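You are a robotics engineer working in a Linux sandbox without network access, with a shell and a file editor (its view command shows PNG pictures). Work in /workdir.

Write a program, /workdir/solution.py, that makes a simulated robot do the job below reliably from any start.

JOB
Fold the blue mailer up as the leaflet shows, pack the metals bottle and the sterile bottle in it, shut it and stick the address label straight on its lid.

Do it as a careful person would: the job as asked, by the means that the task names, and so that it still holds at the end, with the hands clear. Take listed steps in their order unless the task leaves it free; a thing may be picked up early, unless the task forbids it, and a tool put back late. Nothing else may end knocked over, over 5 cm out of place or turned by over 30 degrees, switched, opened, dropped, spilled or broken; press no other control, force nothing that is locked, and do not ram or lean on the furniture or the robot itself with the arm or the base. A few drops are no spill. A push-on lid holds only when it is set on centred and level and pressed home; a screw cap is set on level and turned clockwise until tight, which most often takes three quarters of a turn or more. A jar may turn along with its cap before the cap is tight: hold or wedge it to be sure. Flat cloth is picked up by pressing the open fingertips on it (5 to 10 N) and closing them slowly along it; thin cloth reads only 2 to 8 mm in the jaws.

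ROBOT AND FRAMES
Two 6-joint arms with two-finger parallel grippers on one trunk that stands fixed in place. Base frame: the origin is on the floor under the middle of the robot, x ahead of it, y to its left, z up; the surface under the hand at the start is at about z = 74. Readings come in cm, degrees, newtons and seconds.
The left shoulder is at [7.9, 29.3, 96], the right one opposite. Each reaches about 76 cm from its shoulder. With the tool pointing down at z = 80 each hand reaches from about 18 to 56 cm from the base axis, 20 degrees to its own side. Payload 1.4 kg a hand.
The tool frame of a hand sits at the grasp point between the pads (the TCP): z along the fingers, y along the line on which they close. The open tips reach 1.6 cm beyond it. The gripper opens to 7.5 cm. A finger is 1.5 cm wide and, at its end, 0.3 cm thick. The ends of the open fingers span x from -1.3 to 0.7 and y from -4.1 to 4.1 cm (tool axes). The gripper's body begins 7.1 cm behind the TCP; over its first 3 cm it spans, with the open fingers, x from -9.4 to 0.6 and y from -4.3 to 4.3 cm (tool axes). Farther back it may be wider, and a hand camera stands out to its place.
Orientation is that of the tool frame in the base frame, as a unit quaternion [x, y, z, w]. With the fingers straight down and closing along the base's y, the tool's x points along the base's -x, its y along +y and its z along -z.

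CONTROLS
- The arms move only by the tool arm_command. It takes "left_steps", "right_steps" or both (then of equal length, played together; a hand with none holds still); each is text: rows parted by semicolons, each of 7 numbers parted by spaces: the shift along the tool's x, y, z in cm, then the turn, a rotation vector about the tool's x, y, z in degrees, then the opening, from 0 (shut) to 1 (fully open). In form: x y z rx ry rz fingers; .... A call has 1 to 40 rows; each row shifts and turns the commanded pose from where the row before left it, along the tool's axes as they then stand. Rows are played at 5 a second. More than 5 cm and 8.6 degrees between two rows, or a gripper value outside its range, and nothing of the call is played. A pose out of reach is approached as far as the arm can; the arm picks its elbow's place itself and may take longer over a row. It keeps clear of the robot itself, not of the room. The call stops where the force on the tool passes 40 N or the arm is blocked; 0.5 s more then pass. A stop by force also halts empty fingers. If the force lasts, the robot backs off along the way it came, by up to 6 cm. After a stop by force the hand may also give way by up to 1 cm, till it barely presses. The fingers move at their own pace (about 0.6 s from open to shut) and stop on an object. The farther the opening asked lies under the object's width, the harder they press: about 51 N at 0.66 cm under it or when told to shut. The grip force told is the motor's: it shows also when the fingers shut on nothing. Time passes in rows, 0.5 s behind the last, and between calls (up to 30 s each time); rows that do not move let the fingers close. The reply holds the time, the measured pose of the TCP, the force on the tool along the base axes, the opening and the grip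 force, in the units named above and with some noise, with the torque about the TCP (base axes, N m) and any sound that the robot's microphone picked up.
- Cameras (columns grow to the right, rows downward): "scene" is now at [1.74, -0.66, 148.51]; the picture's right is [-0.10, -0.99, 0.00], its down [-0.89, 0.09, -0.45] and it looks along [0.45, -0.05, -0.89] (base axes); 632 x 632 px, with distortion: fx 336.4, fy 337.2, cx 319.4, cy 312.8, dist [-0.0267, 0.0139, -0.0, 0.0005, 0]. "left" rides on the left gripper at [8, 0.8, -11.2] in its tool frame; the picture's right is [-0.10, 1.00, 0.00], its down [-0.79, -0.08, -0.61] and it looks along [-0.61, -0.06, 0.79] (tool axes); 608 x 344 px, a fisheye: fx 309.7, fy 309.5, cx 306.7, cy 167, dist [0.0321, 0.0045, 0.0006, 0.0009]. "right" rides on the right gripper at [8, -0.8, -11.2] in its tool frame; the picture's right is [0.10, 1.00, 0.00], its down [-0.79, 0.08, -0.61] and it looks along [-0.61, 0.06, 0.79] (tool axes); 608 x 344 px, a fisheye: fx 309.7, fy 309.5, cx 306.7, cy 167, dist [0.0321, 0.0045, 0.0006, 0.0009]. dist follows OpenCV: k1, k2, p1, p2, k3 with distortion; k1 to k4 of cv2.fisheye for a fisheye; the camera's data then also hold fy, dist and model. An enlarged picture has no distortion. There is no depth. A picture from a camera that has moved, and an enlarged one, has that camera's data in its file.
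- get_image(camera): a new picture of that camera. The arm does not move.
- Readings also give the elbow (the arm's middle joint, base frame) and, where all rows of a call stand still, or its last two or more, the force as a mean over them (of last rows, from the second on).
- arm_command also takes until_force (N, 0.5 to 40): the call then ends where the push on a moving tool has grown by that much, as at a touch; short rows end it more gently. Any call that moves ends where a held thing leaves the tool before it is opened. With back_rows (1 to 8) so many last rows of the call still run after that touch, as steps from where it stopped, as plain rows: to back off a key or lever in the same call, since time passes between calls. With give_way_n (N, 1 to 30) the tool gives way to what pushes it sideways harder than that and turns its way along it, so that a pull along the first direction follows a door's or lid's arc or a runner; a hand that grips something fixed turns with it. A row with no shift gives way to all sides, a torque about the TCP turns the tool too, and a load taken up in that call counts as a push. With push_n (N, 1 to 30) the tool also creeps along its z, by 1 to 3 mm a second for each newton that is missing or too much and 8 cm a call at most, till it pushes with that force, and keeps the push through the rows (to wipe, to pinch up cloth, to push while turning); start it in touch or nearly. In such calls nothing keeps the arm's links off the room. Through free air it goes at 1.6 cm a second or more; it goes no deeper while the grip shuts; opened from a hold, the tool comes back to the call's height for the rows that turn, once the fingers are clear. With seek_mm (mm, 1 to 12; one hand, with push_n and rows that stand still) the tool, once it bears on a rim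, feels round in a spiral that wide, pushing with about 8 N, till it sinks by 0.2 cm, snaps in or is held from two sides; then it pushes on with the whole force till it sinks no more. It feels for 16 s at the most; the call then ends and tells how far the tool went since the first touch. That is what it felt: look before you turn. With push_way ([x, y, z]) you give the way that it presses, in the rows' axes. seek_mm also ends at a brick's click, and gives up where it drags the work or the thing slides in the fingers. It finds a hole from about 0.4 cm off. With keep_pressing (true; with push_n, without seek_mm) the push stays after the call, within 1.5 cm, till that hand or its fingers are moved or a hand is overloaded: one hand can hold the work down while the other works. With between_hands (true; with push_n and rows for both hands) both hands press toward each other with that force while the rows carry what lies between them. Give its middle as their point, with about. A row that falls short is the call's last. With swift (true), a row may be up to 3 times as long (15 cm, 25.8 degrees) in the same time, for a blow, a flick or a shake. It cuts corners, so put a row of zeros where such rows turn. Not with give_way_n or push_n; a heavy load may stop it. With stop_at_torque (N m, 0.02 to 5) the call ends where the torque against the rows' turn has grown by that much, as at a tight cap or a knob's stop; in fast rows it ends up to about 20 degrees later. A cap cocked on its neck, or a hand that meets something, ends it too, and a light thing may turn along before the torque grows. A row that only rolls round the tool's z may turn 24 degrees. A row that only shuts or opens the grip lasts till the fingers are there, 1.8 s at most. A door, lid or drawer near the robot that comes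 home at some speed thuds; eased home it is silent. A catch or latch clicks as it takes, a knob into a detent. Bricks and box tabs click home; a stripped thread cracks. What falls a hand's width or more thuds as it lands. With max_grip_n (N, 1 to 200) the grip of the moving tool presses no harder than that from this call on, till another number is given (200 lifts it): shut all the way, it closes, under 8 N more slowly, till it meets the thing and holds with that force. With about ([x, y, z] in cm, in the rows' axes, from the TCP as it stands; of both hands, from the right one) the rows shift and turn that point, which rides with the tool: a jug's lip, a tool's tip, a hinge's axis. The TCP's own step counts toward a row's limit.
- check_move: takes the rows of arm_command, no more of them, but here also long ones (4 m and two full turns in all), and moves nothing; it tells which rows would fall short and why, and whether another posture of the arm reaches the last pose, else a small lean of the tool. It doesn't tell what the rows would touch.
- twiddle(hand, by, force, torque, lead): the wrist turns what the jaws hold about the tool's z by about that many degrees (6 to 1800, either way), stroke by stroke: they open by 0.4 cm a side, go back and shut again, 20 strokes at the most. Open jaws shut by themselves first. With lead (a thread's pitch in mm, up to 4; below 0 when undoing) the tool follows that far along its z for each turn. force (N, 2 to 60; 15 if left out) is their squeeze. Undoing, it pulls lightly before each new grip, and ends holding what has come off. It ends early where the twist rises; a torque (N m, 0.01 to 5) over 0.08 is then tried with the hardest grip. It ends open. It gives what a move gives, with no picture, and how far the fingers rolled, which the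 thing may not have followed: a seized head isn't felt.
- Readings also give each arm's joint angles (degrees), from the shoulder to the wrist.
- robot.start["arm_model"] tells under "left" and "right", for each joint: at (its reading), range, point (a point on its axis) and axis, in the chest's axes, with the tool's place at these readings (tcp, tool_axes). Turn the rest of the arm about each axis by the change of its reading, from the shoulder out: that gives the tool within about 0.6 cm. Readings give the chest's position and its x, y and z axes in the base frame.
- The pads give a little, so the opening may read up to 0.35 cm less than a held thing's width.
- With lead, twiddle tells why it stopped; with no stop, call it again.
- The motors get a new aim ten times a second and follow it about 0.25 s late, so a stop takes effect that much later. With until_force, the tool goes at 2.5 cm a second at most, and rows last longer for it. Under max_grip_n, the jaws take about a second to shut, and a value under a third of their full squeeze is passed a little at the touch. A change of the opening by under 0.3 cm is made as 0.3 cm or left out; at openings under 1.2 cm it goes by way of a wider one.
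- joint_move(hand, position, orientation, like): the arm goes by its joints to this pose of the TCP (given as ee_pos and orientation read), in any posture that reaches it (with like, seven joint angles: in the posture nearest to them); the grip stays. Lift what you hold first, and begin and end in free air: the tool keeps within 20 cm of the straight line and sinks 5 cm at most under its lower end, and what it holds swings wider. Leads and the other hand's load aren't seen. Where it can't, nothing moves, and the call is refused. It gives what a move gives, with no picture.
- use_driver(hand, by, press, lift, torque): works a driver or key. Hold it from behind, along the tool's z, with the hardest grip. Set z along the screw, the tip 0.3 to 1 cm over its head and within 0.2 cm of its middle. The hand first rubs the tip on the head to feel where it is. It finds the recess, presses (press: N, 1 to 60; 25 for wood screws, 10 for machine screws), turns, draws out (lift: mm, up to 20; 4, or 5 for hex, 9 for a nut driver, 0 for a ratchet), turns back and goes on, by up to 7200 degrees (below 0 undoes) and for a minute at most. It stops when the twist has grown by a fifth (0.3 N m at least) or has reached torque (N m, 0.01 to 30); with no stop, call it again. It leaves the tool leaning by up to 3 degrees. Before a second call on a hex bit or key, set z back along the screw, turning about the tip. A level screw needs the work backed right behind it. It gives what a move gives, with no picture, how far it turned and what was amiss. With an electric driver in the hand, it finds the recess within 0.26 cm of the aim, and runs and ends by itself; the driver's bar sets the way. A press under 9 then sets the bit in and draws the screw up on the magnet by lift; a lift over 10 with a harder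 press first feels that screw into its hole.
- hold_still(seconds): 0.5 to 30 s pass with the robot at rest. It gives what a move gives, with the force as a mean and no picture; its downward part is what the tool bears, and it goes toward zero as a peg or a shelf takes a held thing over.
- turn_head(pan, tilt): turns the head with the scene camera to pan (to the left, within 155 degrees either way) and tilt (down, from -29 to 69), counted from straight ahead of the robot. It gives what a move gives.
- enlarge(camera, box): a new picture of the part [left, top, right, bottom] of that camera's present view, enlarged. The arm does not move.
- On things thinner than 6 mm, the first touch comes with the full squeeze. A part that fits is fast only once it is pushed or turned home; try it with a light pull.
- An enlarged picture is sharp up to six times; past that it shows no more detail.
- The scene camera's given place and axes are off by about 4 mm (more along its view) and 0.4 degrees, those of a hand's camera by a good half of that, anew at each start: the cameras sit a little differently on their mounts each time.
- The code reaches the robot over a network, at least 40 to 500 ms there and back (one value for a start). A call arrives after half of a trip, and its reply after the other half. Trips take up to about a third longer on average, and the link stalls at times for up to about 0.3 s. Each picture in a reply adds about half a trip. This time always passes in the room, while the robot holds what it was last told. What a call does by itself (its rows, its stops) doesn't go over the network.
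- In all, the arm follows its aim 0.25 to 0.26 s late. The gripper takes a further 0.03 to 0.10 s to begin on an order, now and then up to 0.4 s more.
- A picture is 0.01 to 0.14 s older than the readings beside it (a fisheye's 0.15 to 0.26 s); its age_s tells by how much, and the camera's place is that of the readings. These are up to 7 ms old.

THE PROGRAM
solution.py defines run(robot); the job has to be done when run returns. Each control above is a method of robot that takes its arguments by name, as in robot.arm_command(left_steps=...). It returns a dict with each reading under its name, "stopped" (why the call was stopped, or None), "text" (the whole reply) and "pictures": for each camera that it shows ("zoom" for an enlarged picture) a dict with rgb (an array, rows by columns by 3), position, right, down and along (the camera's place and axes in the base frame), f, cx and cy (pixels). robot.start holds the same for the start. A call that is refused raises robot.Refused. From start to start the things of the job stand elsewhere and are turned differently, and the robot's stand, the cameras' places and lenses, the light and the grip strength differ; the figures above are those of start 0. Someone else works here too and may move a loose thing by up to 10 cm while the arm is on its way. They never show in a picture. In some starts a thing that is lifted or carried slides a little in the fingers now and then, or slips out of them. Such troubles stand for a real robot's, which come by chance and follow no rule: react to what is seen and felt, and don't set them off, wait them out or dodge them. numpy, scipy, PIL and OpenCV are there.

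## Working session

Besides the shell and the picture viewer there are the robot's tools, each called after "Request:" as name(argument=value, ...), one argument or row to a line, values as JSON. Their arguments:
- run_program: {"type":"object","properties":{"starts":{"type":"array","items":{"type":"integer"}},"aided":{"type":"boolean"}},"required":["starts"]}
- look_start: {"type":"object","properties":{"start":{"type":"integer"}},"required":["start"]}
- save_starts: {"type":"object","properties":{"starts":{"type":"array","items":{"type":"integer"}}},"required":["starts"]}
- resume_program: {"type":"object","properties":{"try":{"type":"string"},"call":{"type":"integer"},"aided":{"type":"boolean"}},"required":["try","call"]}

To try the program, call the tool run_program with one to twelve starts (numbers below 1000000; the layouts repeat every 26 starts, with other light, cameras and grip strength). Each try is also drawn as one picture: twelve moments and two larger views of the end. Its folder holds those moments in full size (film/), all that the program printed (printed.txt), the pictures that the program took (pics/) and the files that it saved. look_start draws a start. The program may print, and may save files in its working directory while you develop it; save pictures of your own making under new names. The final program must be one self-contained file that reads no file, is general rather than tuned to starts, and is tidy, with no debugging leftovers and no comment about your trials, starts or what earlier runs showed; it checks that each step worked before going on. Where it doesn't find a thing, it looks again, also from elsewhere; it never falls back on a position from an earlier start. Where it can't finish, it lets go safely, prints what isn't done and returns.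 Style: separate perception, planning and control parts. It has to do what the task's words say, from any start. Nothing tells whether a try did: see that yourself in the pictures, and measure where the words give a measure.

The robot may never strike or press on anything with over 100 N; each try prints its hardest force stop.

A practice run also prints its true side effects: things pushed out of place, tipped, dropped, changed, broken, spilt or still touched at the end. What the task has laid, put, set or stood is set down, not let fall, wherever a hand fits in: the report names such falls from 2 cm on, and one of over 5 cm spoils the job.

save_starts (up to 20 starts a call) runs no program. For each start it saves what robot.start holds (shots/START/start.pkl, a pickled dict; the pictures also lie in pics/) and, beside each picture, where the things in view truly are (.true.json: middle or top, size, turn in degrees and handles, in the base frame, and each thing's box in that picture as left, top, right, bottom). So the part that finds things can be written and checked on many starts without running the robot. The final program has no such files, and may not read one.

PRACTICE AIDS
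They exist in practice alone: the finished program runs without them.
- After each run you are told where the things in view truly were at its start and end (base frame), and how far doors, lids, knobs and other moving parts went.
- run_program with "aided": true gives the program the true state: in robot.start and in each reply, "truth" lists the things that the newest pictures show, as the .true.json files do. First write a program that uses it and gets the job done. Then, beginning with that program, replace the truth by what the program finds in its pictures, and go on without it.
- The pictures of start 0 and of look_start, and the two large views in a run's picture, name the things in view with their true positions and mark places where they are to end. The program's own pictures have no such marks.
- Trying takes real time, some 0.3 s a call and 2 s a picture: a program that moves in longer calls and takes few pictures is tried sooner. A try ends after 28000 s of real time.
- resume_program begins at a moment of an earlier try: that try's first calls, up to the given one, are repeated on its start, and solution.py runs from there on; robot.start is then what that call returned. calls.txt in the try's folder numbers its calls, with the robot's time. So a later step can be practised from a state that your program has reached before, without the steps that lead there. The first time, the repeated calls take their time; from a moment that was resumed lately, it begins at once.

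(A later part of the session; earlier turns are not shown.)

```bash
cd /workdir && grep -A1 -E "^ +5(8[5-9]|9[0-6]) " runs/130_start124/log.txt | cut -c1-260 | head -70
```

```text
   585  L[1.9 1.6 6.5]0.6/0 <22 F[0. 0. 3.] R[ 1.6 -2.7  5.7]0.0/53 <-41 F[1. 1. 2.] | [-0.4  0. ] 1 back=91 front=89 LBE=90? LFE=90? LI=91 LW=94 LO=90 LT=88 lid=91 RBE=90? RFE=90? RI=93 RW=103 RO=90 RT=86 tuck=88
       aim [2.  1.6 6.3] push [0. 0. 0.] q [ 34.  35.  94.  35.  71. -60.] lag [-0.1  0.3 -0.  -0.2 -0.3 -0.4] trim [-0.  0. -0. -0.  0. -0.] off 1.6 1 7
   586  L[2.3 1.5 5.8]0.6/0 <23 F[ 1.  2. 19.] R[ 1.6 -2.7  5.7]0.0/53 <-41 F[2. 1. 2.] | [-0.4  0. ] 1 back=91 front=89 LBE=90? LFE=90? LI=91 LW=94 LO=90 LT=88 lid=91 RBE=90? RFE=90? RI=93 RW=103 RO=90 RT=86 tuck=88
       aim [2.  1.6 5.3] push [  0.   0. -14.] q [ 34.  37.  95.  34.  70. -61.] lag [-0.1  0.5  0.2 -0.6  0.6  0.2] trim [-0.  0. -0. -0.  0. -0.] off 7.4 12 6
   587  L[2.3 1.5 5.9]0.6/0 <23 F[ 0.  3. 12.] R[ 1.6 -2.7  5.6]0.0/53 <-41 F[ 3. -0.  2.] | [-0.4  0. ] 1 back=91 front=89 LBE=90? LFE=90? LI=91 LW=94 LO=90 LT=88 lid=91 RBE=90? RFE=90? RI=93 RW=103 RO=90 RT=86 tuck=88
       aim [2.3 1.5 5.8] push [  0.   0. -14.] q [ 34.  37.  95.  34.  70. -61.] lag [-0.1  0.1  0.  -0.1  0.2 -0.1] trim [-0.  0. -0. -0.  0. -0.] off 5.3 10 2
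   588  L[2.3 1.4 5.8]0.6/0 <23 F[ 1.  1. 13.] R[ 1.6 -2.7  5.6]0.0/53 <-41 F[2. 1. 2.] | [-0.4 -0.1] 1 back=91 front=89 LBE=90? LFE=90? LI=91 LW=94 LO=90 LT=88 lid=91 RBE=90? RFE=90? RI=93 RW=103 RO=90 RT=86 tuck=89
       aim [2.3 1.5 5.9] push [  0.   0. -14.] q [ 34.  37.  95.  34.  70. -61.] lag [ 0.1 -0.1 -0.1 -0.1 -0.   0.3] trim [-0.  0. -0. -0.  0. -0.] off 6.3 11 2
   589  L[2.3 1.4 5.8]0.6/0 <23 F[-0.  1. 15.] R[ 2.3 -2.5  6.9]2.2/0 <-45 F[-2. -0. -0.] | [-0.4 -0.1] 1 back=92 front=89 LBE=90? LFE=90? LI=91 LW=94 LO=90 LT=88 lid=91 RBE=90? RFE=90? RI=93 RW=103 RO=90 RT=86 tuck=89
       aim [ 1.9 -2.3  6.7] push [0. 0. 0.] q [ 67.  74.  52.  64. 160.  -3.] lag [-0.2  0.2 -1.2 -0.6 -1.3 -0. ] trim [ 0. -0.  0.  0.  0.  0.] off 1.7 1 6
   590  L[2.3 1.4 5.8]0.6/0 <23 F[ 0. -0. 14.] R[ 2.1 -6.   6.6]2.2/0 <-43 F[8. 1. 1.] | [-0.4 -0.1] 1 back=92 front=89 LBE=90? LFE=90? LI=91 LW=94 LO=90 LT=88 lid=91 RBE=90? RFE=90? RI=93 RW=103 RO=90 RT=86 tuck=89
       aim [ 2.  -5.9  6.7] push [0. 0. 0.] q [ 71.  77.  45.  78. 156.   6.] lag [-0.1  0.7 -1.4  1.   0.5 -0.1] trim [ 0. -0.  0.  0.  0.  0.] off 1.1 1 12
   591  L[2.3 1.4 5.8]0.6/0 <23 F[ 1.  1. 14.] R[ 2.3 -6.2 11.8]2.2/0 <-43 F[-5.  0. -2.] | [-0.4 -0.1] 1 back=92 front=89 LBE=90? LFE=90? LI=91 LW=94 LO=90 LT=88 lid=91 RBE=90? RFE=90? RI=93 RW=103 RO=90 RT=86 tuck=89
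       aim [ 2.  -6.1 12.2] push [0. 0. 0.] q [ 71.  70.  49.  81. 158.   9.] lag [-0.1 -0.1 -0.8 -0.1  0.  -0.5] trim [ 0. -0.  0.  0.  0.  0.] off 2.0 2 6
--
   592  L[2.3 1.4 5.8]0.6/0 <23 F[ 1. -1. 14.] | [-0.4 -0.1] 1 back=91 front=89 LBE=90? LFE=90? LI=91 LW=94 LO=90 LT=88 lid=91 RBE=90? RFE=90? RI=93 RW=103 RO=90 RT=86 tuck=89
       aim [26.5 -5.7 17. ] push [0. 0. 0.] q [ 68.  26.  91.  83. 148.  14.] lag [-55.6 -22.3  22.3 -32.2 -76.3 -32.5] trim [ 0. -0.  0.  0.  0.  0.] off 13.8 81 29
--
   594  L[2.1 2.8 5.6]0.6/0 <22 F[ 0.  1. 10.] | [-0.4 -0.1] 1 back=91 front=89 LBE=90? LFE=90? LI=91 LW=94 LO=90 LT=88 lid=91 RBE=90? RFE=90? RI=93 RW=103 RO=90 RT=86 tuck=89
       aim [2.  3.2 5.3] push [ 0.  0. -8.] q [ 33.  39.  90.  36.  70. -62.] lag [-0.2  0.5 -0.4 -0.4  0.1  0. ] trim [-0.  0. -0. -0.  0. -0.] off 5.0 8 16
   595  L[ 2.  -0.2  5.5]0.6/1 <22 F[ 0.  2. 10.] | [-0.4 -0.1] 1 back=91 front=89 LBE=90? LFE=90? LI=91 LW=94 LO=90 LT=88 lid=91 RBE=90? RFE=90? RI=93 RW=103 RO=90 RT=86 tuck=89
       aim [ 2.  -0.   5.3] push [ 0.  0. -8.] q [ 35.  34.  99.  32.  71. -59.] lag [-0.1  0.2  0.  -0.6  0.1 -0.5] trim [-0.  0. -0. -0.  0. -0.] off 4.8 8 18
   596  L[ 1.9 -1.8  5.5]0.6/1 <22 F[-0.  2. 10.] | [-0.4 -0.1] 1 back=91 front=89 LBE=90? LFE=90? LI=91 LW=94 LO=90 LT=88 lid=91 RBE=90? RFE=90? RI=93 RW=103 RO=90 RT=86 tuck=88
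       aim [ 2.  -1.6  5.3] push [ 0.  0. -8.] q [ 36.  31. 104.  29.  71. -58.] lag [-0.1  0.3 -0.2 -0.4  0.  -0.6] trim [-0.  0. -0. -0.  0. -0.] off 4.6 8 14
```

```bash
cd /workdir && grep -n -B4 -A6 -E "^ +592 " runs/130_start124/log.txt | cut -c1-260; sed -n '592,595p' runs/130_start124/calls.txt | cut -c1-1500; sed -n 1,240p p/30_planning.py
```

```text
1037-       aim [ 2.  -5.9  6.7] push [0. 0. 0.] q [ 71.  77.  45.  78. 156.   6.] lag [-0.1  0.7 -1.4  1.   0.5 -0.1] trim [ 0. -0.  0.  0.  0.  0.] off 1.1 1 12
1038-   591  L[2.3 1.4 5.8]0.6/0 <23 F[ 1.  1. 14.] R[ 2.3 -6.2 11.8]2.2/0 <-43 F[-5.  0. -2.] | [-0.4 -0.1] 1 back=92 front=89 LBE=90? LFE=90? LI=91 LW=94 LO=90 LT=88 lid=91 RBE=90? RFE=90? RI=93 RW=103 RO=90 RT=86 tuck=89
1039-       aim [ 2.  -6.1 12.2] push [0. 0. 0.] q [ 71.  70.  49.  81. 158.   9.] lag [-0.1 -0.1 -0.8 -0.1  0.  -0.5] trim [ 0. -0.  0.  0.  0.  0.] off 2.0 2 6
1040-  LACK right 1.1 [ 33. -20.  91.] 3.2 12.0
1041:   592  L[2.3 1.4 5.8]0.6/0 <23 F[ 1. -1. 14.] | [-0.4 -0.1] 1 back=91 front=89 LBE=90? LFE=90? LI=91 LW=94 LO=90 LT=88 lid=91 RBE=90? RFE=90? RI=93 RW=103 RO=90 RT=86 tuck=89
1042-       aim [26.5 -5.7 17. ] push [0. 0. 0.] q [ 68.  26.  91.  83. 148.  14.] lag [-55.6 -22.3  22.3 -32.2 -76.3 -32.5] trim [ 0. -0.  0.  0.  0.  0.] off 13.8 81 29
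1043-  RESET 592 right [-55.6 -22.3  22.4 -32.2 -76.3 -32.6]
1044-   594  L[2.1 2.8 5.6]0.6/0 <22 F[ 0.  1. 10.] | [-0.4 -0.1] 1 back=91 front=89 LBE=90? LFE=90? LI=91 LW=94 LO=90 LT=88 lid=91 RBE=90? RFE=90? RI=93 RW=103 RO=90 RT=86 tuck=89
1045-       aim [2.  3.2 5.3] push [ 0.  0. -8.] q [ 33.  39.  90.  36.  70. -62.] lag [-0.2  0.5 -0.4 -0.4  0.1  0. ] trim [-0.  0. -0. -0.  0. -0.] off 5.0 8 16
1046-   595  L[ 2.  -0.2  5.5]0.6/1 <22 F[ 0.  2. 10.] | [-0.4 -0.1] 1 back=91 front=89 LBE=90? LFE=90? LI=91 LW=94 LO=90 LT=88 lid=91 RBE=90? RFE=90? RI=93 RW=103 RO=90 RT=86 tuck=89
1047-       aim [ 2.  -0.   5.3] push [ 0.  0. -8.] q [ 35.  34.  99.  32.  71. -59.] lag [-0.1  0.2  0.  -0.6  0.1 -0.5] trim [-0.  0. -0. -0.  0. -0.] off 4.8 8 18
592 1293.5 s arm_command
593 1294.5 s joint_move
594 1298.5 s arm_command
595 1302.8 s arm_command


# ======================================================================================================
# Planning
# ======================================================================================================

def standoff(axes, normal):
    """How far the middle of shut fingertips is from a plane that their corner touches."""
    return 0.6 * abs(axes[:, 0] @ normal) + 0.22 * abs(axes[:, 1] @ normal)


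def across(hand, inward, forward=28.0):
    """Tool axes with the jaws' faces parallel to the side creases, leaning back from the lid."""
    return rot(Y, SIDE[hand] * inward) @ attitude(hand, 0, forward)


def by_finger(frame, place, axes, gap, toward, push=(0, 0, 0)):
    """An aim that puts one of the two fingertips, the one that lies farther along toward, at a place."""
    spread = axes[:, 1] * np.sign(axes[:, 1] @ toward)
    return frame.aim(place - spread * gap / 2, axes, gap, push)


def shifted(frame, hand, aim, shifts):
    """The aim at some shifts (u, v, w), with u counted toward the hand's own side."""
    return [aim.but(frame.way(SIDE[hand] * u, v, w)) for u, v, w in shifts]


def rest_aim(hand, mailer):
    """A place beside and above the mailer where a hand waits."""
    return Frame(39, mailer.origin[1], FACING).aim((SIDE[hand] * 26, -6, 17), attitude(hand, 20, 10, 30))


def park_aim(hand, out=0.0):
    """A place where a hand hides nothing in the middle of the table from the head camera."""
    return Frame(25, 0, FACING).aim((SIDE[hand] * (40 + out), 0, 24 + out / 2), attitude(hand), JAW)


def sighting_aims(chain, hand, blank, balls):
    """Places over the blank, with attitudes like those of the work, from which the hand camera sees its outline."""
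    keys = [(12, -5, 8, 40, 30, 35), (5, -6, 7, 28, 24, 88), (3, -1, 8, 10, 0, 90), (8, 4, 9, 0, -5, 15), (-6, 0, 8, 10, 28, 0),
            (4, 0, 7, 0, 30, -10), (10, 0, 7, 62, 20, 0), (8, 9, 8, 55, -8, 0), (10, 5, 8, 45, 40, -45)]
    frame = Frame(max(38.5, blank.origin[0]), blank.origin[1], FACING)
    for u, v, w, *lean in keys:
        aims = (within_reach(chain, frame.aim((SIDE[hand] * u, v, w + rise), attitude(hand, *lean), JAW)) for rise in (0, 3, 6))
        yield from itertools.islice((aim for aim in aims if clearance(chain, hand, aim, balls) > 3.5), 1)


# ---- Reach and room ----

HAND_CORNERS = np.array([(x, y, z) for x in (-9.4, 0.6) for y in (-4.5, 4.5) for z in (-8.7, -12)] + [(8, 0, -12.8)])
SPARE = 5.0


def from_trunk(tcp, axes):
    """How far a hand keeps from the space before the trunk that the robot will not enter."""
    corners = tcp + (HAND_CORNERS + TIP * Z) @ axes.T
    return np.maximum(corners[:, 0] - 19.2, corners[:, 2] - 87.2).min()


def room(chain, aim):
    """By how many degrees the arm keeps from its limits at an aim; under SPARE where the hand is close to the trunk."""
    return min(SPARE + 4 * (from_trunk(aim.tcp, aim.axes) - 1.8), chain.closed_form(aim.tcp, aim.axes)[1])


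LEANS = sorted([(pitch, 0, 0) for pitch in range(-24, 49, 2)]
               + [lean for lean in itertools.product((-16, -8, 0, 8, 16, 24), (-12, -6, 0, 6, 12), (-10, -5, 0, 5, 10)) if any(lean[1:])],
               key=lambda lean: np.linalg.norm(np.multiply(lean, (1, 1.3, 1.3))))


def within_reach(chain, aim):
    """The aim, leaned about the fingertips as little as keeps the arm from its limits."""
    pitch = unit(np.cross(aim.tip - chain.points[0], Z))
    about = np.column_stack([pitch, np.cross(Z, pitch), Z])
    for lean in LEANS:
        leaned = Aim(aim.tip, turn_of(about @ lean) @ aim.axes, aim.gap, aim.push, aim.twist)
        if room(chain, leaned) >= SPARE:
            return leaned
    raise Trouble(f'{aim.tip.round()} is out of reach')


def swing(chain, start, end):
    """Aims along a straight line on which the tool turns as it would in a move by the joints."""
    a, b = (chain.closed_form(aim.tcp, aim.axes)[0] for aim in (start, end))
    count = int(max(np.abs(b - a)[3:].max() / 15, np.linalg.norm(end.tip - start.tip) / 3.4)) + 1
    straight = np.abs(b - a)[3:].max() < 50
    between = [start.toward(end, part) if straight else
               Aim(start.tip + part * (end.tip - start.tip), chain.pose(a + part * (b - a))[1], start.toward(end, part).gap)
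               for part in np.arange(1, count) / count]
    return between + [end]


def arm_balls(chain, aim, hand):
    """Balls (x, y, z, radius) that cover the forearm, the wrist, the gripper's motor and its camera."""
    _, _, joints, axes = chain.links(chain.closed_form(aim.tcp, aim.axes)[0])
    camera = np.array([8, -0.8 * SIDE[hand], -12.8])
    on_tool = [(-4.4, 0, -14, 3.6), (-4.4, 0, -16.6, 3.6), (-4.4, 0, -19, 3.6), (*camera, 2.1), (5, 0, -13.9, 1), (2, 0, -15, 1)]
    balls = [(*(aim.tip + aim.axes @ ball[:3]), ball[3]) for ball in np.array(on_tool)]
    wrist = np.array(balls[1][:3])
    out = axes[4] * np.sign(np.cross(axes[4], wrist - joints[3]) @ np.cross(Z, wrist - joints[0]))
    balls += [(*(wrist + out * length), 3.4) for length in (2.7, 5.5)]
    balls += [(*(wrist + part * (joints[3] - wrist)), 3.6) for part in (0.33, 0.67, 1)]
    return np.array(balls + [(*(joints[3] + part * (joints[2] - joints[3])), 4) for part in np.arange(1, 9) / 8])


def gripper_points(aim):
    outline = [(x, y * (4.5 if depth > 8 else aim.gap / 2 + 0.25 * depth), -depth)
               for depth in (0, 3, 6, 8.7, 12) for y in (-1, 1) for x in np.linspace(0.6, max(-9.4, -0.6 - 0.93 * depth), 3)]
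    return aim.tip + np.array(outline) @ aim.axes.T


def clearance(chain, hand, aim, balls):
    """How far a hand and its forearm keep from some balls."""
    if not len(balls):
        return np.inf
    points, radii = balls[:, :3], balls[:, 3]
    x, y, z = ((points - aim.tip) @ aim.axes).T
    half_width = np.minimum(4.5, aim.gap / 2 + np.maximum(0.22 - 0.177 * z, -0.41 - 0.387 * z) + 4.5 * (z < -8.7))
    gripper = np.max([x - 0.6, (0.93 * z - 0.6 - x) * 0.73, -9.4 - x, abs(y) - half_width, z, -12 - z], 0)
    arm = arm_balls(chain, aim, hand)
    return min((gripper - radii).min(), (cdist(arm[:, :3], points) - radii - arm[:, 3:]).min())


def distance(points, balls):
    return (cdist(points, balls[:, :3]) - balls[:, 3]).min(initial=np.inf)


def bottle_balls(bottle):
    return bottle.balls(grid([0], (-1.8, 0, 1.8), [1.5]), 2.1)


def card_balls(mailer, above=0.0):
    points = mailer.cloud()
    points = points[points[:, 2] >= TABLE + above]
    return np.c_[points, np.zeros(len(points))]


class Bench:
    """The table's near edge, and what stands on the table besides the mailer."""

    def __init__(self):
        self.edge, self.leaflet, self.feeder, self.bottles = 20.0, np.zeros((0, 3)), None, {}

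    def fixed(self):
        """Balls that cover the things which have to stay where they are."""
        balls = [np.c_[self.leaflet + (1.2 + 0.3 * w, 0, w), np.full(len(self.leaflet), 1.2)] for w in (0, 4, 8, 12, 16, 20)]
        if self.feeder is not None:
            balls.append(self.feeder.balls(grid(np.linspace(-4.8, 4.8, 5), np.linspace(-0.2, 9, 5), (0, 3.2, 6.3)), 1.4))
        return np.vstack(balls)

    def loose(self, without=None):
        return np.vstack([np.zeros((0, 4))] + [bottle_balls(bottle) for name, bottle in self.bottles.items() if name != without])

    def balls(self, without=None):
        return np.vstack([self.fixed(), self.loose(without)])


class Surroundings:
    """What one arm has to keep clear of: the table, the other arm and some balls."""

    def __init__(self, chain, hand, other_chain, other_aim, balls):
        self.chain, self.hand = chain, hand
        gripper = gripper_points(other_aim)
        self.balls = np.vstack([balls, np.c_[gripper, np.zeros(len(gripper))],
                                arm_balls(other_chain, other_aim, OTHER[hand]) + (0, 0, 0, 2)])

    def clearance(self, aim):
        if room(self.chain, aim) < 0:
            return -5.0
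        arm = arm_balls(self.chain, aim, self.hand)
        lowest = min((arm[:, 2] - arm[:, 3]).min(), gripper_points(aim)[:, 2].min())
        return min(lowest - TABLE, clearance(self.chain, self.hand, aim, self.balls))

    def route(self, start, end, wanted=2.5):
        """Aims for a short way from start to end that keeps clear; near its ends it only has to gain room."""
        side, chain = SIDE[self.hand], self.chain
        shifts = np.array([(0, 0, 0), (0, 0, 6), (0, -5, 6), (7, 0, 4), (7, -5, 8), (0, -8, 11), (0, 0, 14), (13, -5, 12),
                           (13, 3, 6), (6, -8, 18)]) * (side, 1, 1) @ rot(Z, -90).T
        limits = [(aim.tip, min(wanted, self.clearance(aim)) - 0.3) for aim in (start, end)]

        def lack(aims):
            worst = 0.0
            for aim in aims:
                need = min(wanted, *(least + 0.2 * np.linalg.norm(aim.tip - tip) for tip, least in limits))
                worst = max(worst, need - self.clearance(aim))
            return worst

        def stations(aim):
            found = []
            for shift in [*shifts, -8 * aim.axes[:, 2]]:
                try:
                    station = within_reach(chain, aim.but(shift))
                except Trouble:
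                    continue
                found.append((station, lack(swing(chain, aim, station)), np.linalg.norm(shift)))
            return found

        pairs = sorted(itertools.product(stations(start), stations(end)),
                       key=lambda pair: 30 * max(pair[0][1], pair[1][1]) + pair[0][2] + pair[1][2]
                       + np.linalg.norm(pair[0][0].tip - pair[1][0].tip))
        best = (np.inf, None)
        for (a, lack_a, _), (b, lack_b, _) in pairs:
            if max(lack_a, lack_b) < best[0]:
                middle = swing(chain, a, b)
                worst = max(lack_a, lack_b, lack(middle))
                if worst < best[0]:
                    best = (worst, [a, *middle, end])
                if worst <= 0:
                    break
        return best[1], best[0]


def best_place(chains, mailer, bench, needs, from_edge=6.0, ample=9.0):
    """Where the mailer is best moved to for a step, and what that costs.

    Needs holds each hand's aims in that step; ample is the room that the arms should have there.
    """
    card, fixed, loose = mailer.cloud()[::3], bench.fixed(), bench.loose()

    def shift_cost(shift):
        ahead = mailer.origin[0] + shift[0] - bench.edge
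        return ((4 + 0.2 * np.linalg.norm(shift)) * shift.any() + 30 * max(0, from_edge - ahead) + 1.5 * max(0, 8 - ahead)
                + 10 * max(0, 1.5 - distance(card + shift, fixed)) + 3 * (distance(card + shift, loose) < 1.5))

    def cost(shift, total, limit):
        for hand, aims in needs.items():
            aims = [aim.but(shift, push=aim.push) for aim in aims]
            total += max(0, ample - min(room(chains[hand], aim) for aim in aims)) ** 2 / 10
            total += sum(max(0, -aim.push[2] - chains[hand].most_press(aim)) for aim in aims if aim.push[2] < -15)
            if total < limit:
                total += 6 * max(0, 2 - min(clearance(chains[hand], hand, aim, fixed) for aim in aims)) ** 1.5
        return total

    shifts = np.vstack([np.zeros(3), grid(np.arange(30, 50), np.arange(-14, 23, 2), [TABLE]) - mailer.origin])
    least, best = np.inf, None
    for first, shift in sorted(((shift_cost(shift), shift) for shift in shifts), key=lambda pair: pair[0]):
        total = cost(shift, first, least) if first < least else first
        if total < least:
            least, best = total, shift
    return mailer.moved(*(mailer.origin + best)[:2], mailer.yaw), least
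```

```bash
cd /workdir && ls runs/130_start124 | head -30; ls runs/130_start124 | wc -l; grep -n "592" runs/130_start124/printed.txt | head; cat dev.py | head -150
```

```text
calls.txt
film
film.png
log.txt
look0009.pkl
look0015.pkl
look0046.pkl
look0076.pkl
look0088.pkl
look0099.pkl
look0110.pkl
look0121.pkl
look0132.pkl
look0160.pkl
look0170.pkl
look0180.pkl
look0210.pkl
look0219.pkl
look0244.pkl
look0281.pkl
look0319.pkl
look0357.pkl
look0405.pkl
look0414.pkl
look0467.pkl
look0494.pkl
look0512.pkl
look0526.pkl
look0558.pkl
look0601.pkl
79


# ---- dev harness ----
import re,pickle,json,time,traceback
np.set_printoptions(precision=1,suppress=True,linewidth=190)
NAMES={'front wall':'front','back wall':'back','lid':'lid','tuck flap':'tuck'}
for _h in HANDS: NAMES|={_h+' front ear':_h+' front ear',_h+' back ear':_h+' back ear',_h+' outer wall':_h+' outer',_h+' wall top':_h+' top',_h+' inner wall':_h+' inner',_h+' lid wing':_h+' wing'}
ab=lambda k:''.join(w[0] for w in k.split()).upper() if ' ' in k else k
LOG=[]
def log(*a):
    LOG.append(' '.join(map(str,a)))
    with open('log.txt','a') as f: f.write(LOG[-1]+'\n')
    if LOUD: print(LOG[-1])
LOUD=False; DETAIL=(); LIMIT=9999
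class Limit(BaseException): pass
class DevBody(Body):
    chk=False; joints=False; snap=(); split=0; n0=0
    def __init__(s,robot,n=0):
        Body.__init__(s,robot); s.truth={}; s.n=n; s.note(robot.start)
    def note(s,r):
        for t in r.get('truth',[]): t['n']=s.n; s.truth[t['name'].replace('blue mailer ','')]=t
        T=s.truth
        if T.get('blue mailer',{}).get('n')!=s.n and all(T.get(k,{}).get('n')==s.n and T[k]['now']>80 for k in ('left wall top','right wall top')):
            l,r=(np.array(T[k]['centre']) for k in ('left wall top','right wall top')); T['blue mailer']=dict(centre=((l+r)/2).round(1).tolist(),yaw=round(np.degrees(np.arctan2(*(r-l)[1::-1]))),tilt=0,n=s.n)
    def call(s,c,**a):
        if s.n>=s.n0+LIMIT: raise Limit
        if c=='arm_command' and s.split and any(f.name in DETAIL for f in traceback.extract_stack()):
            R={k:v.split(';') for k,v in a.items() if k.endswith('steps')}; n=len(next(iter(R.values())))
            if n>s.split+2:
                r=s.call(c,**(a|{k:';'.join(v[:s.split]) for k,v in R.items()}))
                if r['stopped']: return r
                r=s.call(c,**(a|{k:';'.join(v[s.split:]) for k,v in R.items()}))
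                if r['stopped']: w=r['stopped'].split(); w[3]=str(int(w[3])+s.split); r['stopped']=' '.join(w)
                return r
        if c=='arm_command' and s.chk:
            t=s.robot.check_move(**{k:v for k,v in a.items() if k.endswith('steps')})['text']; s.n+=1
            if 'fall short' in t: log('  SHORT',s.n,re.sub(r'row [\d, ]+ \(','(',t)[:150])
        s.n+=1; r=Body.call(s,c,**a); s.note(r)
        if r.get('stopped'): log('  STOP',s.n,r['stopped'][:110])
        h=[l for l in r.get('text','').split('\n') if l.startswith('heard')]
        if h: log('  SOUND',s.n,h[0][:100])
        if c=='arm_command' and any(f.name in DETAIL for f in traceback.extract_stack()):
            s.job.note()
            for k in s.snap:
                cv2.imwrite('snap%04d_%s.png'%(s.n,k),s.robot.get_image(camera=k)['pictures'][k]['rgb'][:,:,::-1])
            s.n+=len(s.snap)
            if s.joints:
                for h,m in s.arms.items():
                    if h+'_steps' in a: log('       aim',s.job.mailer.local(m.aim.tip).round(1),'push',m.aim.push@s.job.mailer.axes,'q',m.q.round(),'lag',m.goal-m.q,'trim',m.trim,'off %.1f %.0f'%(np.linalg.norm(m.sent[0]-m.reading[0]),np.linalg.norm(rotvec_of(m.sent[1].T@m.reading[1]))),a[h+'_steps'].count(';')+1)
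        return r
    def reset(s,h):
        a=s.arms[h]; log('  RESET',s.n,h,(a.command-a.q-a.band).round(1)); Body.reset(s,h)
    def true(s):
        m=s.truth.get('blue mailer')
        return m and Mailer(*m['centre'][:2],m['yaw'],{NAMES[k]:t['now'] for k,t in s.truth.items() if k in NAMES})
_look=Scene.look
def dev_look(s,ranges=None,guesses=({},)):
    g=s.mailer; ov=_look(s,ranges,guesses); b=s.body; T=b.true(); m=s.mailer; T=T and (T.resting_on('back') if m.angles['base']>3 else T); ranges=ranges or {}
    stale={NAMES[k] for k,t in b.truth.items() if k in NAMES and t['n']!=b.n}
    pickle.dump(dict(pic={k:v for k,v in b.reply['pictures']['zoom'].items()},he=b.head_error,ob=s.other_blue,guess=(*g.origin[:2],g.yaw,g.angles),ranges=ranges,guesses=guesses,true=T and (*T.origin[:2],T.yaw,T.angles),stale=stale),open('look%04d.pkl'%b.n,'wb'))
    if T: log(' look#%d (%.1f %.1f %.0f)d%s%+.0f ov%.2f'%(b.n,*m.origin[:2],wrap(m.yaw),(m.origin-T.origin)[:2].round(1),wrap(m.yaw-T.yaw),ov),' '.join('%s=%.0f%s%s'%(ab(k),T.angles[k],'?'*(k in stale),'(%.0f)'%m.angles[k] if abs(m.angles[k]-T.angles[k])>4 else '') for k in PANELS if abs(m.angles[k]-T.angles[k])>8 and k not in stale or (k in ranges and max(abs(T.angles[k]),abs(m.angles[k]))>1.5)))
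    else: log(' look#%d (%.1f %.1f %.0f) ov%.2f'%(b.n,*m.origin[:2],wrap(m.yaw),ov),' '.join('%s=%.0f'%(ab(k),m.angles[k]) for k in ranges))
    b.job.save(); return ov
Scene.look=dev_look
_stray=MailerFinder.stray
def dev_stray(s,m):
    r=_stray(s,m)
    if r>.03: log('  stray %.2f'%r)
    return r
MailerFinder.stray=dev_stray
_find=Scene.find
def dev_find(s,view,name):
    ok=_find(s,view,name)
    if name!='mailer':
        f=s.bench.feeder if name=='label' else s.bench.bottles.get(name); t=s.body.truth.get('address label' if name=='label' else name)
        log(' find#%d'%s.body.n,name[:7],f.pose.round() if ok else 'NOT FOUND',*(('d',f.origin[:2]-t['centre'][:2],round(wrap(f.yaw-t['yaw']))) if ok and t else ()))
        s.body.job.save()
    return ok
Scene.find=dev_find
_near=Scene.label_near
def dev_near(s,g,h,slope=0.):
    f=_near(s,g,h,slope); t=s.body.truth.get('address label'); T=s.body.true()
    log(' label#%d'%s.body.n,'exp',g.pose,round(h,1),'seen',f and f.pose,*(('true',t['centre'],t['yaw'],t.get('tilt'),'?'*(t['n']!=s.body.n),'on box',T.local(t['centre']),round(wrap(t['yaw']-T.yaw))) if t and T else ())); return f
Scene.label_near=dev_near
_side=Hands.look_from_side
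def dev_side(s):
    _side(s); b=s.body; m=s.scene.mailer; T=b.truth
    pickle.dump(dict(pic=b.reply['pictures'],m=(*m.pose,m.angles)),open('side%04d.pkl'%b.n,'wb'))
    log(' side#%d'%b.n,*['%s=%s%s(%.0f)'%(ab(NAMES[k]),round(T[k]['now']) if k in T else '-','?'*(T.get(k,{}).get('n')!=b.n),m.angles[NAMES[k]]) for k in ('lid','tuck flap')]); b.job.save()
Hands.look_from_side=dev_side
def _traced(cls,name,show):
    f=getattr(cls,name)
    def g(s,*a,**k):
        n=s.body.n
        try: r=f(s,*a,**k)
        except Trouble as e: log('  !%s#%d-%d: %s'%(name,n,s.body.n,str(e)[:80])); raise
        if show: log(' %s#%d-%d'%(name,n,s.body.n),show(s,r,*a))
        return r
    setattr(cls,name,g)
for _n,_f in dict(calibrate=lambda s,r,h:'%s %.2f %s %s'%(h,r,s.arms[h].errors.offset,s.arms[h].errors.base),slide=lambda s,r,st,p,f:'%d/%d -> %s'%(len(next(iter(st.values()))),len(p),s.scene.mailer.pose.round()),
    shift=lambda s,r,p:'-> %s'%p[-1].pose.round(),tow=lambda s,r,h,p:'%s -> %s'%(h,p[-1].pose.round()),prise=lambda s,r,p,t:'%s %d'%(p.hand,t),push_round=lambda s,r,f,h,e=0:'%s %s %.1f'%(h,f.panel,e),raise_side=None,lock_side=lambda s,r,w,c:'%s clicks %d'%(w.hand,s.body.clicks),
    carry=lambda s,r,n,p:'%s %s %s -> %s'%(n[:7],p.hand,p.grip,p.goal.pose.round()),shut=lambda s,r,h:h,pin=None,pinch_wing=lambda s,r,h:'%s %.2f/%.0f'%(h,s.arms[h].gap,s.arms[h].grip),hold_lid=lambda s,r,h:'%s %.2f/%.0f'%(h,s.arms[h].gap,s.arms[h].grip),let_go_of_lid=lambda s,r,h:h,take_label=lambda s,r,g:(g.heading,g.pitch),lay_label=None,touch_off=None).items(): _traced(Hands,_n,_f)
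for _n in ('set_aside','make_room'): _traced(Job,_n,None)
_route=Surroundings.route
def dev_route(s,a,b,wanted=2.5):
    r,lack=_route(s,a,b,wanted); c=s.clearance(b)
    if lack>.3 or c<.3: log('  LACK',s.hand,round(lack,1),b.tip.round(),round(s.clearance(a),1),round(c,1))
    return r,lack
Surroundings.route=dev_route
class DevJob(Job):
    on=()
    def __init__(s,b): Job.__init__(s,b); b.job=s
    def save(s):
        b=s.body; m=s.mailer; B=s.bench
        json.dump(dict(E={h:a.errors.values.tolist() for h,a in b.arms.items()},bands={h:[a.bands[1].tolist(),a.bands[-1].tolist()] for h,a in b.arms.items()},he=b.head_error.tolist(),m=[*m.origin[:2],m.yaw,m.angles],
            edge=B.edge,ob=s.scene.other_blue.round(1).tolist(),leaflet=B.leaflet.tolist(),feeder=B.feeder and B.feeder.pose.tolist(),bottles={k:v.pose.tolist() for k,v in B.bottles.items()},gap={h:a.aim.gap for h,a in b.arms.items()},n=b.n),open('state%04d.json'%b.n,'w'),default=float)
    def load(s,S):
        b=s.body; B=s.bench; b.head_error=np.array(S['he']); s.scene.mailer=Mailer(*S['m'])
        for h in HANDS:
            if s.angles[h+' outer']>80:
                L=['front','back']+[h+' '+k for k in ('outer','top','inner','front ear','back ear')]; s.expect(dict.fromkeys(L,90)); s.scene.locked|=set(L)
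        B.edge=S['edge']; B.leaflet=np.reshape(S['leaflet'],(-1,3)); B.feeder=S['feeder'] and Frame(*S['feeder']); B.bottles={k:Frame(*v) for k,v in S['bottles'].items()}
        for h,a in b.arms.items(): a.believe(Errors(S['E'][h])); a.bands={1:np.array(S['bands'][h][0]),-1:np.array(S['bands'][h][1])}; Body.reset(b,h)
        v=b.turn_head(0,62); s.scene.other_blue=np.reshape(S['ob'],(-1,3)) if 'ob' in S else find_leaflet(View(b.head_picture))[1]
    def note(s,t=''):
        m=s.mailer; b=s.body; T=b.true(); st=[f.name for f in traceback.extract_stack() if f.name in DETAIL]
        log('   %d'%b.n,t,*['%s%s%.1f/%.0f <%.0f F%s'%(h[0].upper(),m.local(a.actual.tip).round(1),a.gap,a.grip,np.degrees(np.arctan2(-SIDE[h]*(a.actual.axes[:,2]@m.axes[:,0]),-a.actual.axes[2,2])),(a.force@m.axes).round(0)) for h,a in b.arms.items() if a.actual.tip[2]<90 or (a.actual.tip[2]<99 and abs(m.local(a.actual.tip)[0])<12)],
            *(['|',m.local(T.origin)[:2].round(1),round(wrap(T.yaw-m.yaw)),*['%s=%.0f%s'%(ab(NAMES[k]),t['now'],'?'*(t['n']!=b.n)) for k,t in sorted(b.truth.items()) if k in NAMES and abs(t['now'])>1.5 and any(o in NAMES[k] for o in s.on)]] if T else []))
    def play(s,first=0,last=99):
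        for i,(name,step) in enumerate(s.steps().items()):
            if first<=i<=last:
                t0=time.process_time(); n=s.body.n; log('==',i,name)
                try: step()
                except Trouble as e: print('GAVE UP',i,name,'#%d'%s.body.n,e); log('GAVE UP',e); s.hands.withdraw(); break
                except Exception: print(traceback.format_exc()[-900:]); break
                s.save(); log('   done #%d t%.0f cpu%.0f'%(s.body.n,s.body.reply.get('time',0),time.process_time()-t0))
        else: print('THROUGH #%d'%s.body.n)
def begin(robot,S=None):
    j=DevJob(DevBody(robot,S['n'] if S else 0))
    if S: j.load(S)
    return j
```

View /workdir/runs/130_start124/film.png

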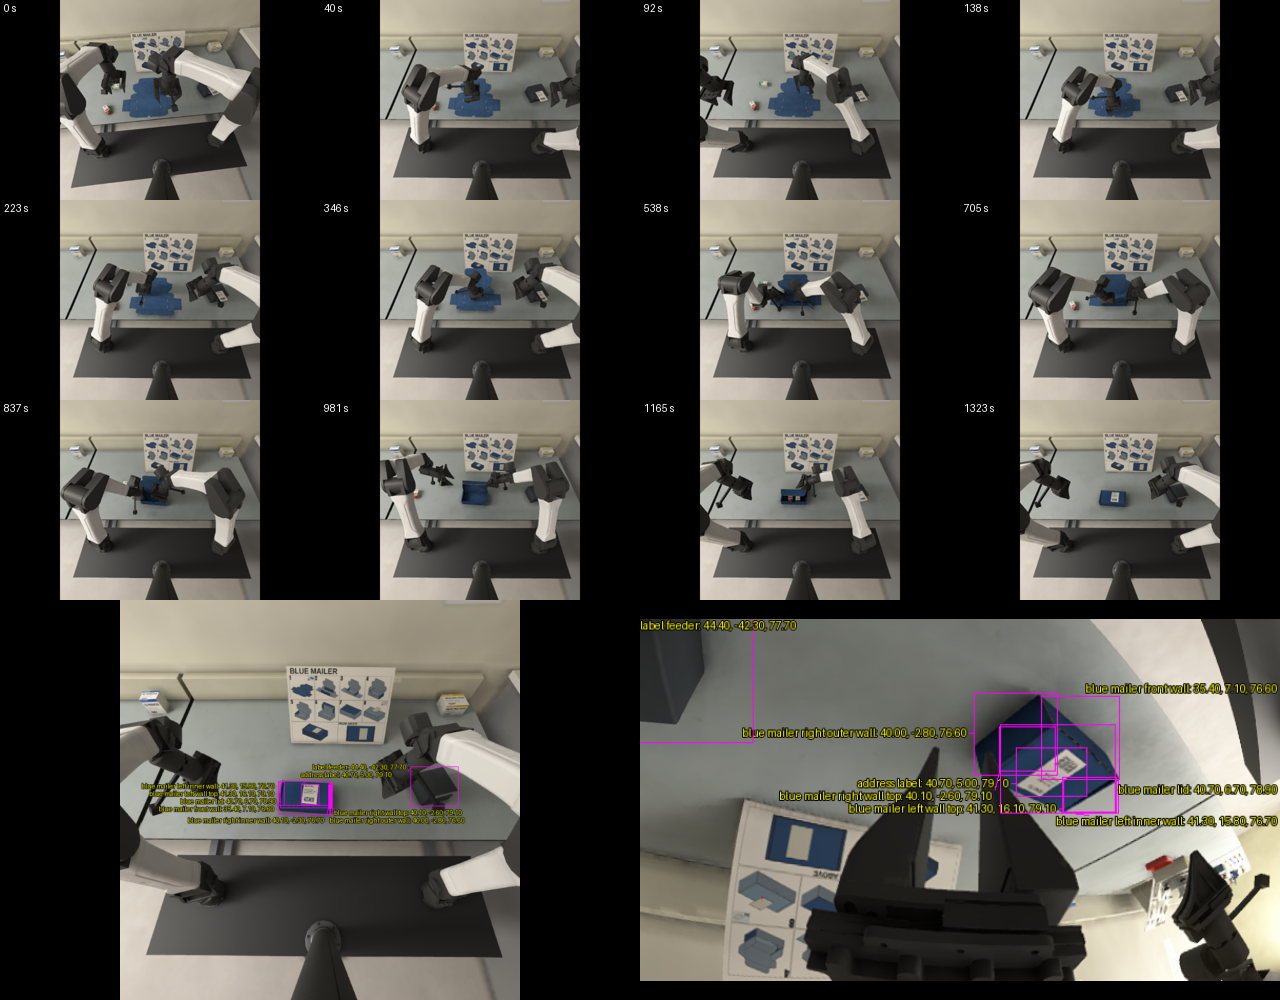

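```bash
cd /workdir && cat off.py ld.py; ls runs/130_start124 | grep state; sed -n 130,330p p/10_geometry.py
```

```text
import glob,pickle,time
exec(''.join(open(f).read() for f in sorted(glob.glob('p/[0-9]*.py'))))
np.set_printoptions(precision=1,suppress=True,linewidth=170)
ST=pickle.load(open('shots/20/start.pkl','rb')); CH={h:Chain(ST,h) for h in HANDS}
import json
def mtrue(s):
    T={}
    for f in glob.glob(f'shots/{s}/pics/*.true.json'):
        for t in json.load(open(f))['things']: T[t['name'][12:]]=t
    loc={'back wall':(0,7.82),'front wall':(0,-7.74),'lid':(0,15.5),'tuck flap':(0,22.86)}
    for n,g in(('left',-1),('right',1)):
        for k,(u,v) in {'back ear':(11.63,7.65),'front ear':(11.63,-7.64),'inner wall':(17.51,0),'outer wall':(12.08,0),'wall top':(14.83,0),'lid wing':(10.6,15.68)}.items(): loc[n+' '+k]=(g*u,v)
    ks=[k for k in loc if k in T and T[k]['name'].startswith('blue')]
    A=np.array([loc[k] for k in ks]); B=np.array([T[k]['centre'][:2] for k in ks]); a=(A-A.mean(0))@[1,1j]; b=(B-B.mean(0))@[1,1j]
    yaw=np.degrees(np.angle((b*a.conj()).sum())); M=rot(Z,yaw); return Mailer(*(B.mean(0)-M[:2,:2]@A.mean(0)),yaw)
def pic(f):
    d=json.load(open(f[:-4]+'.json')); d['rgb']=cv2.imread(f)[:,:,::-1].copy(); return d
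def draw(v,m,pose=None,w=None):
    im=(255*(v.rgb[:,:,::-1]/255.)**.7).astype(np.uint8).copy(); r=Rim(v,m,pose)
    for p,s,c in zip(r.pixels,r.on_silhouette,r.cut): cv2.circle(im,tuple((p*16).astype(int).tolist()),16,(0,255,0) if s else (0,0,255) if c else (0,200,200),-1,cv2.LINE_AA,4)
    return im if w is None else cv2.resize(im,(w,im.shape[0]*w//im.shape[1]),interpolation=cv2.INTER_AREA)
def sheet(ims,cols,f='v/s.png'):
    h=max(i.shape[0] for i in ims); ims=[np.pad(i,((0,h-i.shape[0]),(0,0),(0,0))) for i in ims]; ims+=[0*ims[0]]*(-len(ims)%cols)
    cv2.imwrite(f,np.vstack([np.hstack(ims[i:i+cols]) for i in range(0,len(ims),cols)]))
exec(open('off.py').read())
def load(run,n):
    S=json.load(open(f'runs/{run}/state{n:04d}.json')); b=Bench(); b.edge=S['edge']; b.leaflet=np.array(S['leaflet']); b.feeder=Frame(*S['feeder'])
    b.bottles={k:Frame(*v) for k,v in S['bottles'].items()}
    m=Mailer(*S['m'][:3]); m=m.folded(S['m'][3]); return m,b
state0009.json
state0010.json
state0011.json
state0012.json
state0015.json
state0046.json
state0076.json
state0088.json
state0099.json
state0110.json
state0121.json
state0132.json
state0160.json
state0170.json
state0180.json
state0210.json
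state0219.json
state0244.json
state0281.json
state0319.json
state0357.json
state0374.json
state0405.json
state0414.json
state0467.json
state0470.json
state0475.json
state0476.json
state0492.json
state0493.json
state0494.json
state0510.json
state0511.json
state0512.json
state0515.json
state0526.json
state0529.json
state0558.json
state0561.json
state0566.json
state0601.json
state0602.json
    return picture


def panel_at(flat_points):
    """The number of the panel at each point (u, v) of the flat blank; -1 where there is no card."""
    column, row = np.clip(np.round((flat_points + (22, 12)) * 20), 0, (899, 799)).astype(int).T
    return FLAT_PICTURE[row, column]


def lineage(name):
    """A panel and those on which it hangs."""
    return [] if name is None else [name] + lineage(PANELS[name][0])


PANELS = _panel_table()
FLAT_PICTURE = _flat_picture()
SCATTER = {name: _scatter(panel[3]) for name, panel in PANELS.items()}
CARD = 0.16
BOTTLE = 3.4
FEEDER_TOP = 7.5
LID_TOP = 5.1
LABEL_PLACE = 2.0
FACING = -90.0


def grid(*ranges):
    return np.array(list(itertools.product(*ranges)), float)


class Frame:
    """The place and heading of a thing on the table; places in it are (u, v, w), with w counted from the table."""

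    def __init__(self, x, y, yaw):
        self.origin = np.array([x, y, TABLE])
        self.yaw = yaw
        self.axes = rot(Z, yaw)

    @property
    def pose(self):
        return np.array([*self.origin[:2], self.yaw])

    def near(self, other, shift, turn):
        return np.linalg.norm(self.origin - other.origin) < shift and abs(wrap(self.yaw - other.yaw)) < turn

    def way(self, *direction):
        return self.axes @ np.array(direction, float)

    def world(self, place):
        return self.origin + np.asarray(place, float) @ self.axes.T

    def local(self, point):
        return (np.asarray(point, float) - self.origin) @ self.axes

    def aim(self, place, axes, gap=None, push=(0, 0, 0)):
        return Aim(self.world(place), self.axes @ axes, gap, self.way(*push))

    def balls(self, places, radius):
        """Balls (x, y, z, radius) round places of the frame."""
        return np.c_[self.world(places), np.full(len(places), radius)]


class Mailer(Frame):
    """The place and heading of the mailer's base, and the angle of each crease (0 is flat)."""

    def __init__(self, x, y, yaw, angles=None):
        super().__init__(x, y, yaw)
        self.angles = dict.fromkeys(PANELS, 0.0) | (angles or {})
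        self._frames = {}

    def folded(self, angles):
        return Mailer(*self.pose, self.angles | angles)

    def moved(self, x, y, yaw):
        return Mailer(x, y, yaw, self.angles)

    def resting_on(self, name):
        """The mailer tipped so that its base, or else its back wall, lies on the table."""
        bend = self.angles['base'] + self.angles['back']
        return self.folded({'base': bend, 'back': bend} | {name: 0.0})

    def frame(self, name):
        """Rotation and shift that take flat (u, v, 0) points of a panel's middle plane to folded (u, v, w)."""
        if name not in self._frames:
            parent, crease, away, _ = PANELS[name]
            turn, shift = self.frame(parent) if parent else (np.eye(3), Z * CARD / 2)
            fold = rot((away[1], -away[0], 0), self.angles[name])
            pivot = np.array([*crease, 0.0])
            self._frames[name] = turn @ fold, shift + turn @ (pivot - fold @ pivot)
        return self._frames[name]

    def on(self, name, u, v, inside=0.0):
        """Where the flat point (u, v) of a panel is, as (u, v, w); inside shifts it along the inner normal."""
        turn, shift = self.frame(name)
        return turn @ np.array([u, v, inside]) + shift

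    def normal(self, name):
        return self.frame(name)[0][:, 2]

    def placed(self, name, flat_points):
        """Where flat points of a panel are in the base frame."""
        turn, shift = self.frame(name)
        return self.world(np.asarray(flat_points) @ turn[:, :2].T + shift)

    def outline(self, name):
        return self.placed(name, PANELS[name][3])

    def first_hit(self, eye, points):
        """At which part of its length each ray from the eye to a point first meets card."""
        eye, rays = self.local(eye), (points - eye) @ self.axes
        first = np.full(len(points), np.inf)
        for number, name in enumerate(PANELS):
            turn, shift = self.frame(name)
            start, ways = (eye - shift) @ turn, rays @ turn
            parts = -start[2] / (ways[:, 2] + 1e-12)
            hit = (panel_at(start[:2] + parts[:, None] * ways[:, :2]) == number) & (parts > 0)
            first = np.where(hit, np.minimum(first, parts), first)
        return first

    def cloud(self):
        return np.vstack([self.placed(name, points) for name, points in SCATTER.items()])


class Chain:
    """Kinematics of one arm, from the arm model that the robot gives."""

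    USED = [0, 1, 3, 4, 5, 6]
    STIFFNESS = np.array([80, 80, 80, 10, 10, 10.0])
    MOST_LEAD = 11.0

    def __init__(self, start, hand):
        model = start['arm_model'][hand]
        chest, origin = np.array(start['chest axes']).T, np.array(start['chest position'])
        self.q0 = np.array(model['at'])[self.USED]
        self.limits = np.array(model['range'])[self.USED]
        self.points = np.array(model['point'])[self.USED] @ chest.T + origin
        self.axes = np.array([unit(chest @ axis) for axis in np.array(model['axis'])[self.USED]])
        self.p0 = chest @ np.array(model['tcp']) + origin
        self.r0 = Rotation.from_matrix(chest @ np.array(model['tool_axes']).T).as_matrix()
        self.skew = np.array([np.cross(np.eye(3), axis) for axis in self.axes])
        self.skew2 = self.skew @ self.skew
        wrist = self.points[5] + self.axes[5] * ((self.points[4] - self.points[5]) @ self.axes[5])
        self.wrist = self.r0.T @ (wrist - self.p0)

    def links(self, q):
        """The TCP, the tool's axes, and a point and the axis of each joint."""
        a = np.radians(q - self.q0)[:, None, None]
        turns = np.eye(3) + np.sin(a) * self.skew + (1 - np.cos(a)) * self.skew2
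        r, t, points, axes = np.eye(3), np.zeros(3), np.empty((6, 3)), np.empty((6, 3))
        for i in range(6):
            points[i], axes[i] = r @ self.points[i] + t, r @ self.axes[i]
            r = r @ turns[i]
            t = points[i] - r @ self.points[i]
        return r @ self.p0 + t, r @ self.r0, points, axes

    def pose(self, q):
        return self.links(q)[:2]

    def jacobian(self, q):
        p, r, points, axes = self.links(q)
        return p, r, np.vstack([np.cross(axes, p - points).T, axes.T])

    def closed_form(self, p, r):
        """Elbow-up joint angles for a pose, and how many degrees they keep from the nearest limit."""
        pts, ax = self.points, self.axes
        wrist0 = self.p0 + self.r0 @ self.wrist
        wrist = p + r @ self.wrist
        d = np.zeros(6)
        d[0] = angle_about(ax[0], wrist0 - pts[0], wrist - pts[0])
        back = rot(ax[0], -d[0])
        wrist, r = pts[0] + back @ (wrist - pts[0]), back @ r
        link0, link = wrist0 - pts[3], unit(r[:, 2] - ax[1] * (r[:, 2] @ ax[1]))
        pitch = angle_about(ax[1], link0, link)
        reach = wrist - link * np.linalg.norm(link0) - pts[1]
        upper, fore = pts[2] - pts[1], pts[3] - pts[2]
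        a, b = np.linalg.norm(upper), np.linalg.norm(fore)
        bend = (reach @ reach - a * a - b * b) / (2 * a * b)
        bend0 = angle_about(ax[1], upper, fore)
        elbow = np.copysign(np.degrees(np.arccos(np.clip(bend, -1, 1))), bend0) - bend0
        d[1] = angle_about(ax[1], upper + rot(ax[1], elbow) @ fore, reach)
        d[2] = elbow * np.sign(ax[2] @ ax[1])
        d[3] = wrap(pitch - d[1] - elbow) * np.sign(ax[3] @ ax[1])
        r = rot(ax[1], -pitch) @ r
        d[4] = angle_about(ax[4], self.r0[:, 2], r[:, 2])
        d[5] = angle_about(ax[5], self.r0[:, 0], rot(ax[4], -d[4]) @ r[:, 0])
        middle = self.limits.mean(1)
        q = middle + wrap(self.q0 + d - middle)
        spare = np.minimum(q - self.limits[:, 0], self.limits[:, 1] - q).min()
        return q, min(spare, (0.95 - bend) * 100)

    def most_press(self, aim):
        """The hardest press at an aim; for more the command would lead so far that the arm counts as blocked."""
        _, axes, jac = self.jacobian(self.closed_form(aim.tcp, aim.axes)[0])
        torque = jac.T @ np.r_[Z, np.cross(TIP * axes[:, 2], Z)] / 100
        return (self.MOST_LEAD - 1) / np.linalg.norm(jac[:3] @ (torque / self.STIFFNESS))

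    def load(self, q):
        """Roughly the torque (N m) that the arm's weight puts on each joint."""
        p, r, points, axes = self.links(q)
        masses = [(1, 1.4, points[1:3].mean(0)), (2, 1.0, points[2:4].mean(0)), (3, .45, points[4]),
                  (4, .4, points[5]), (5, .7, p + r @ np.array([-4, 0, -9.0]))]
        torque = np.zeros(6)
```

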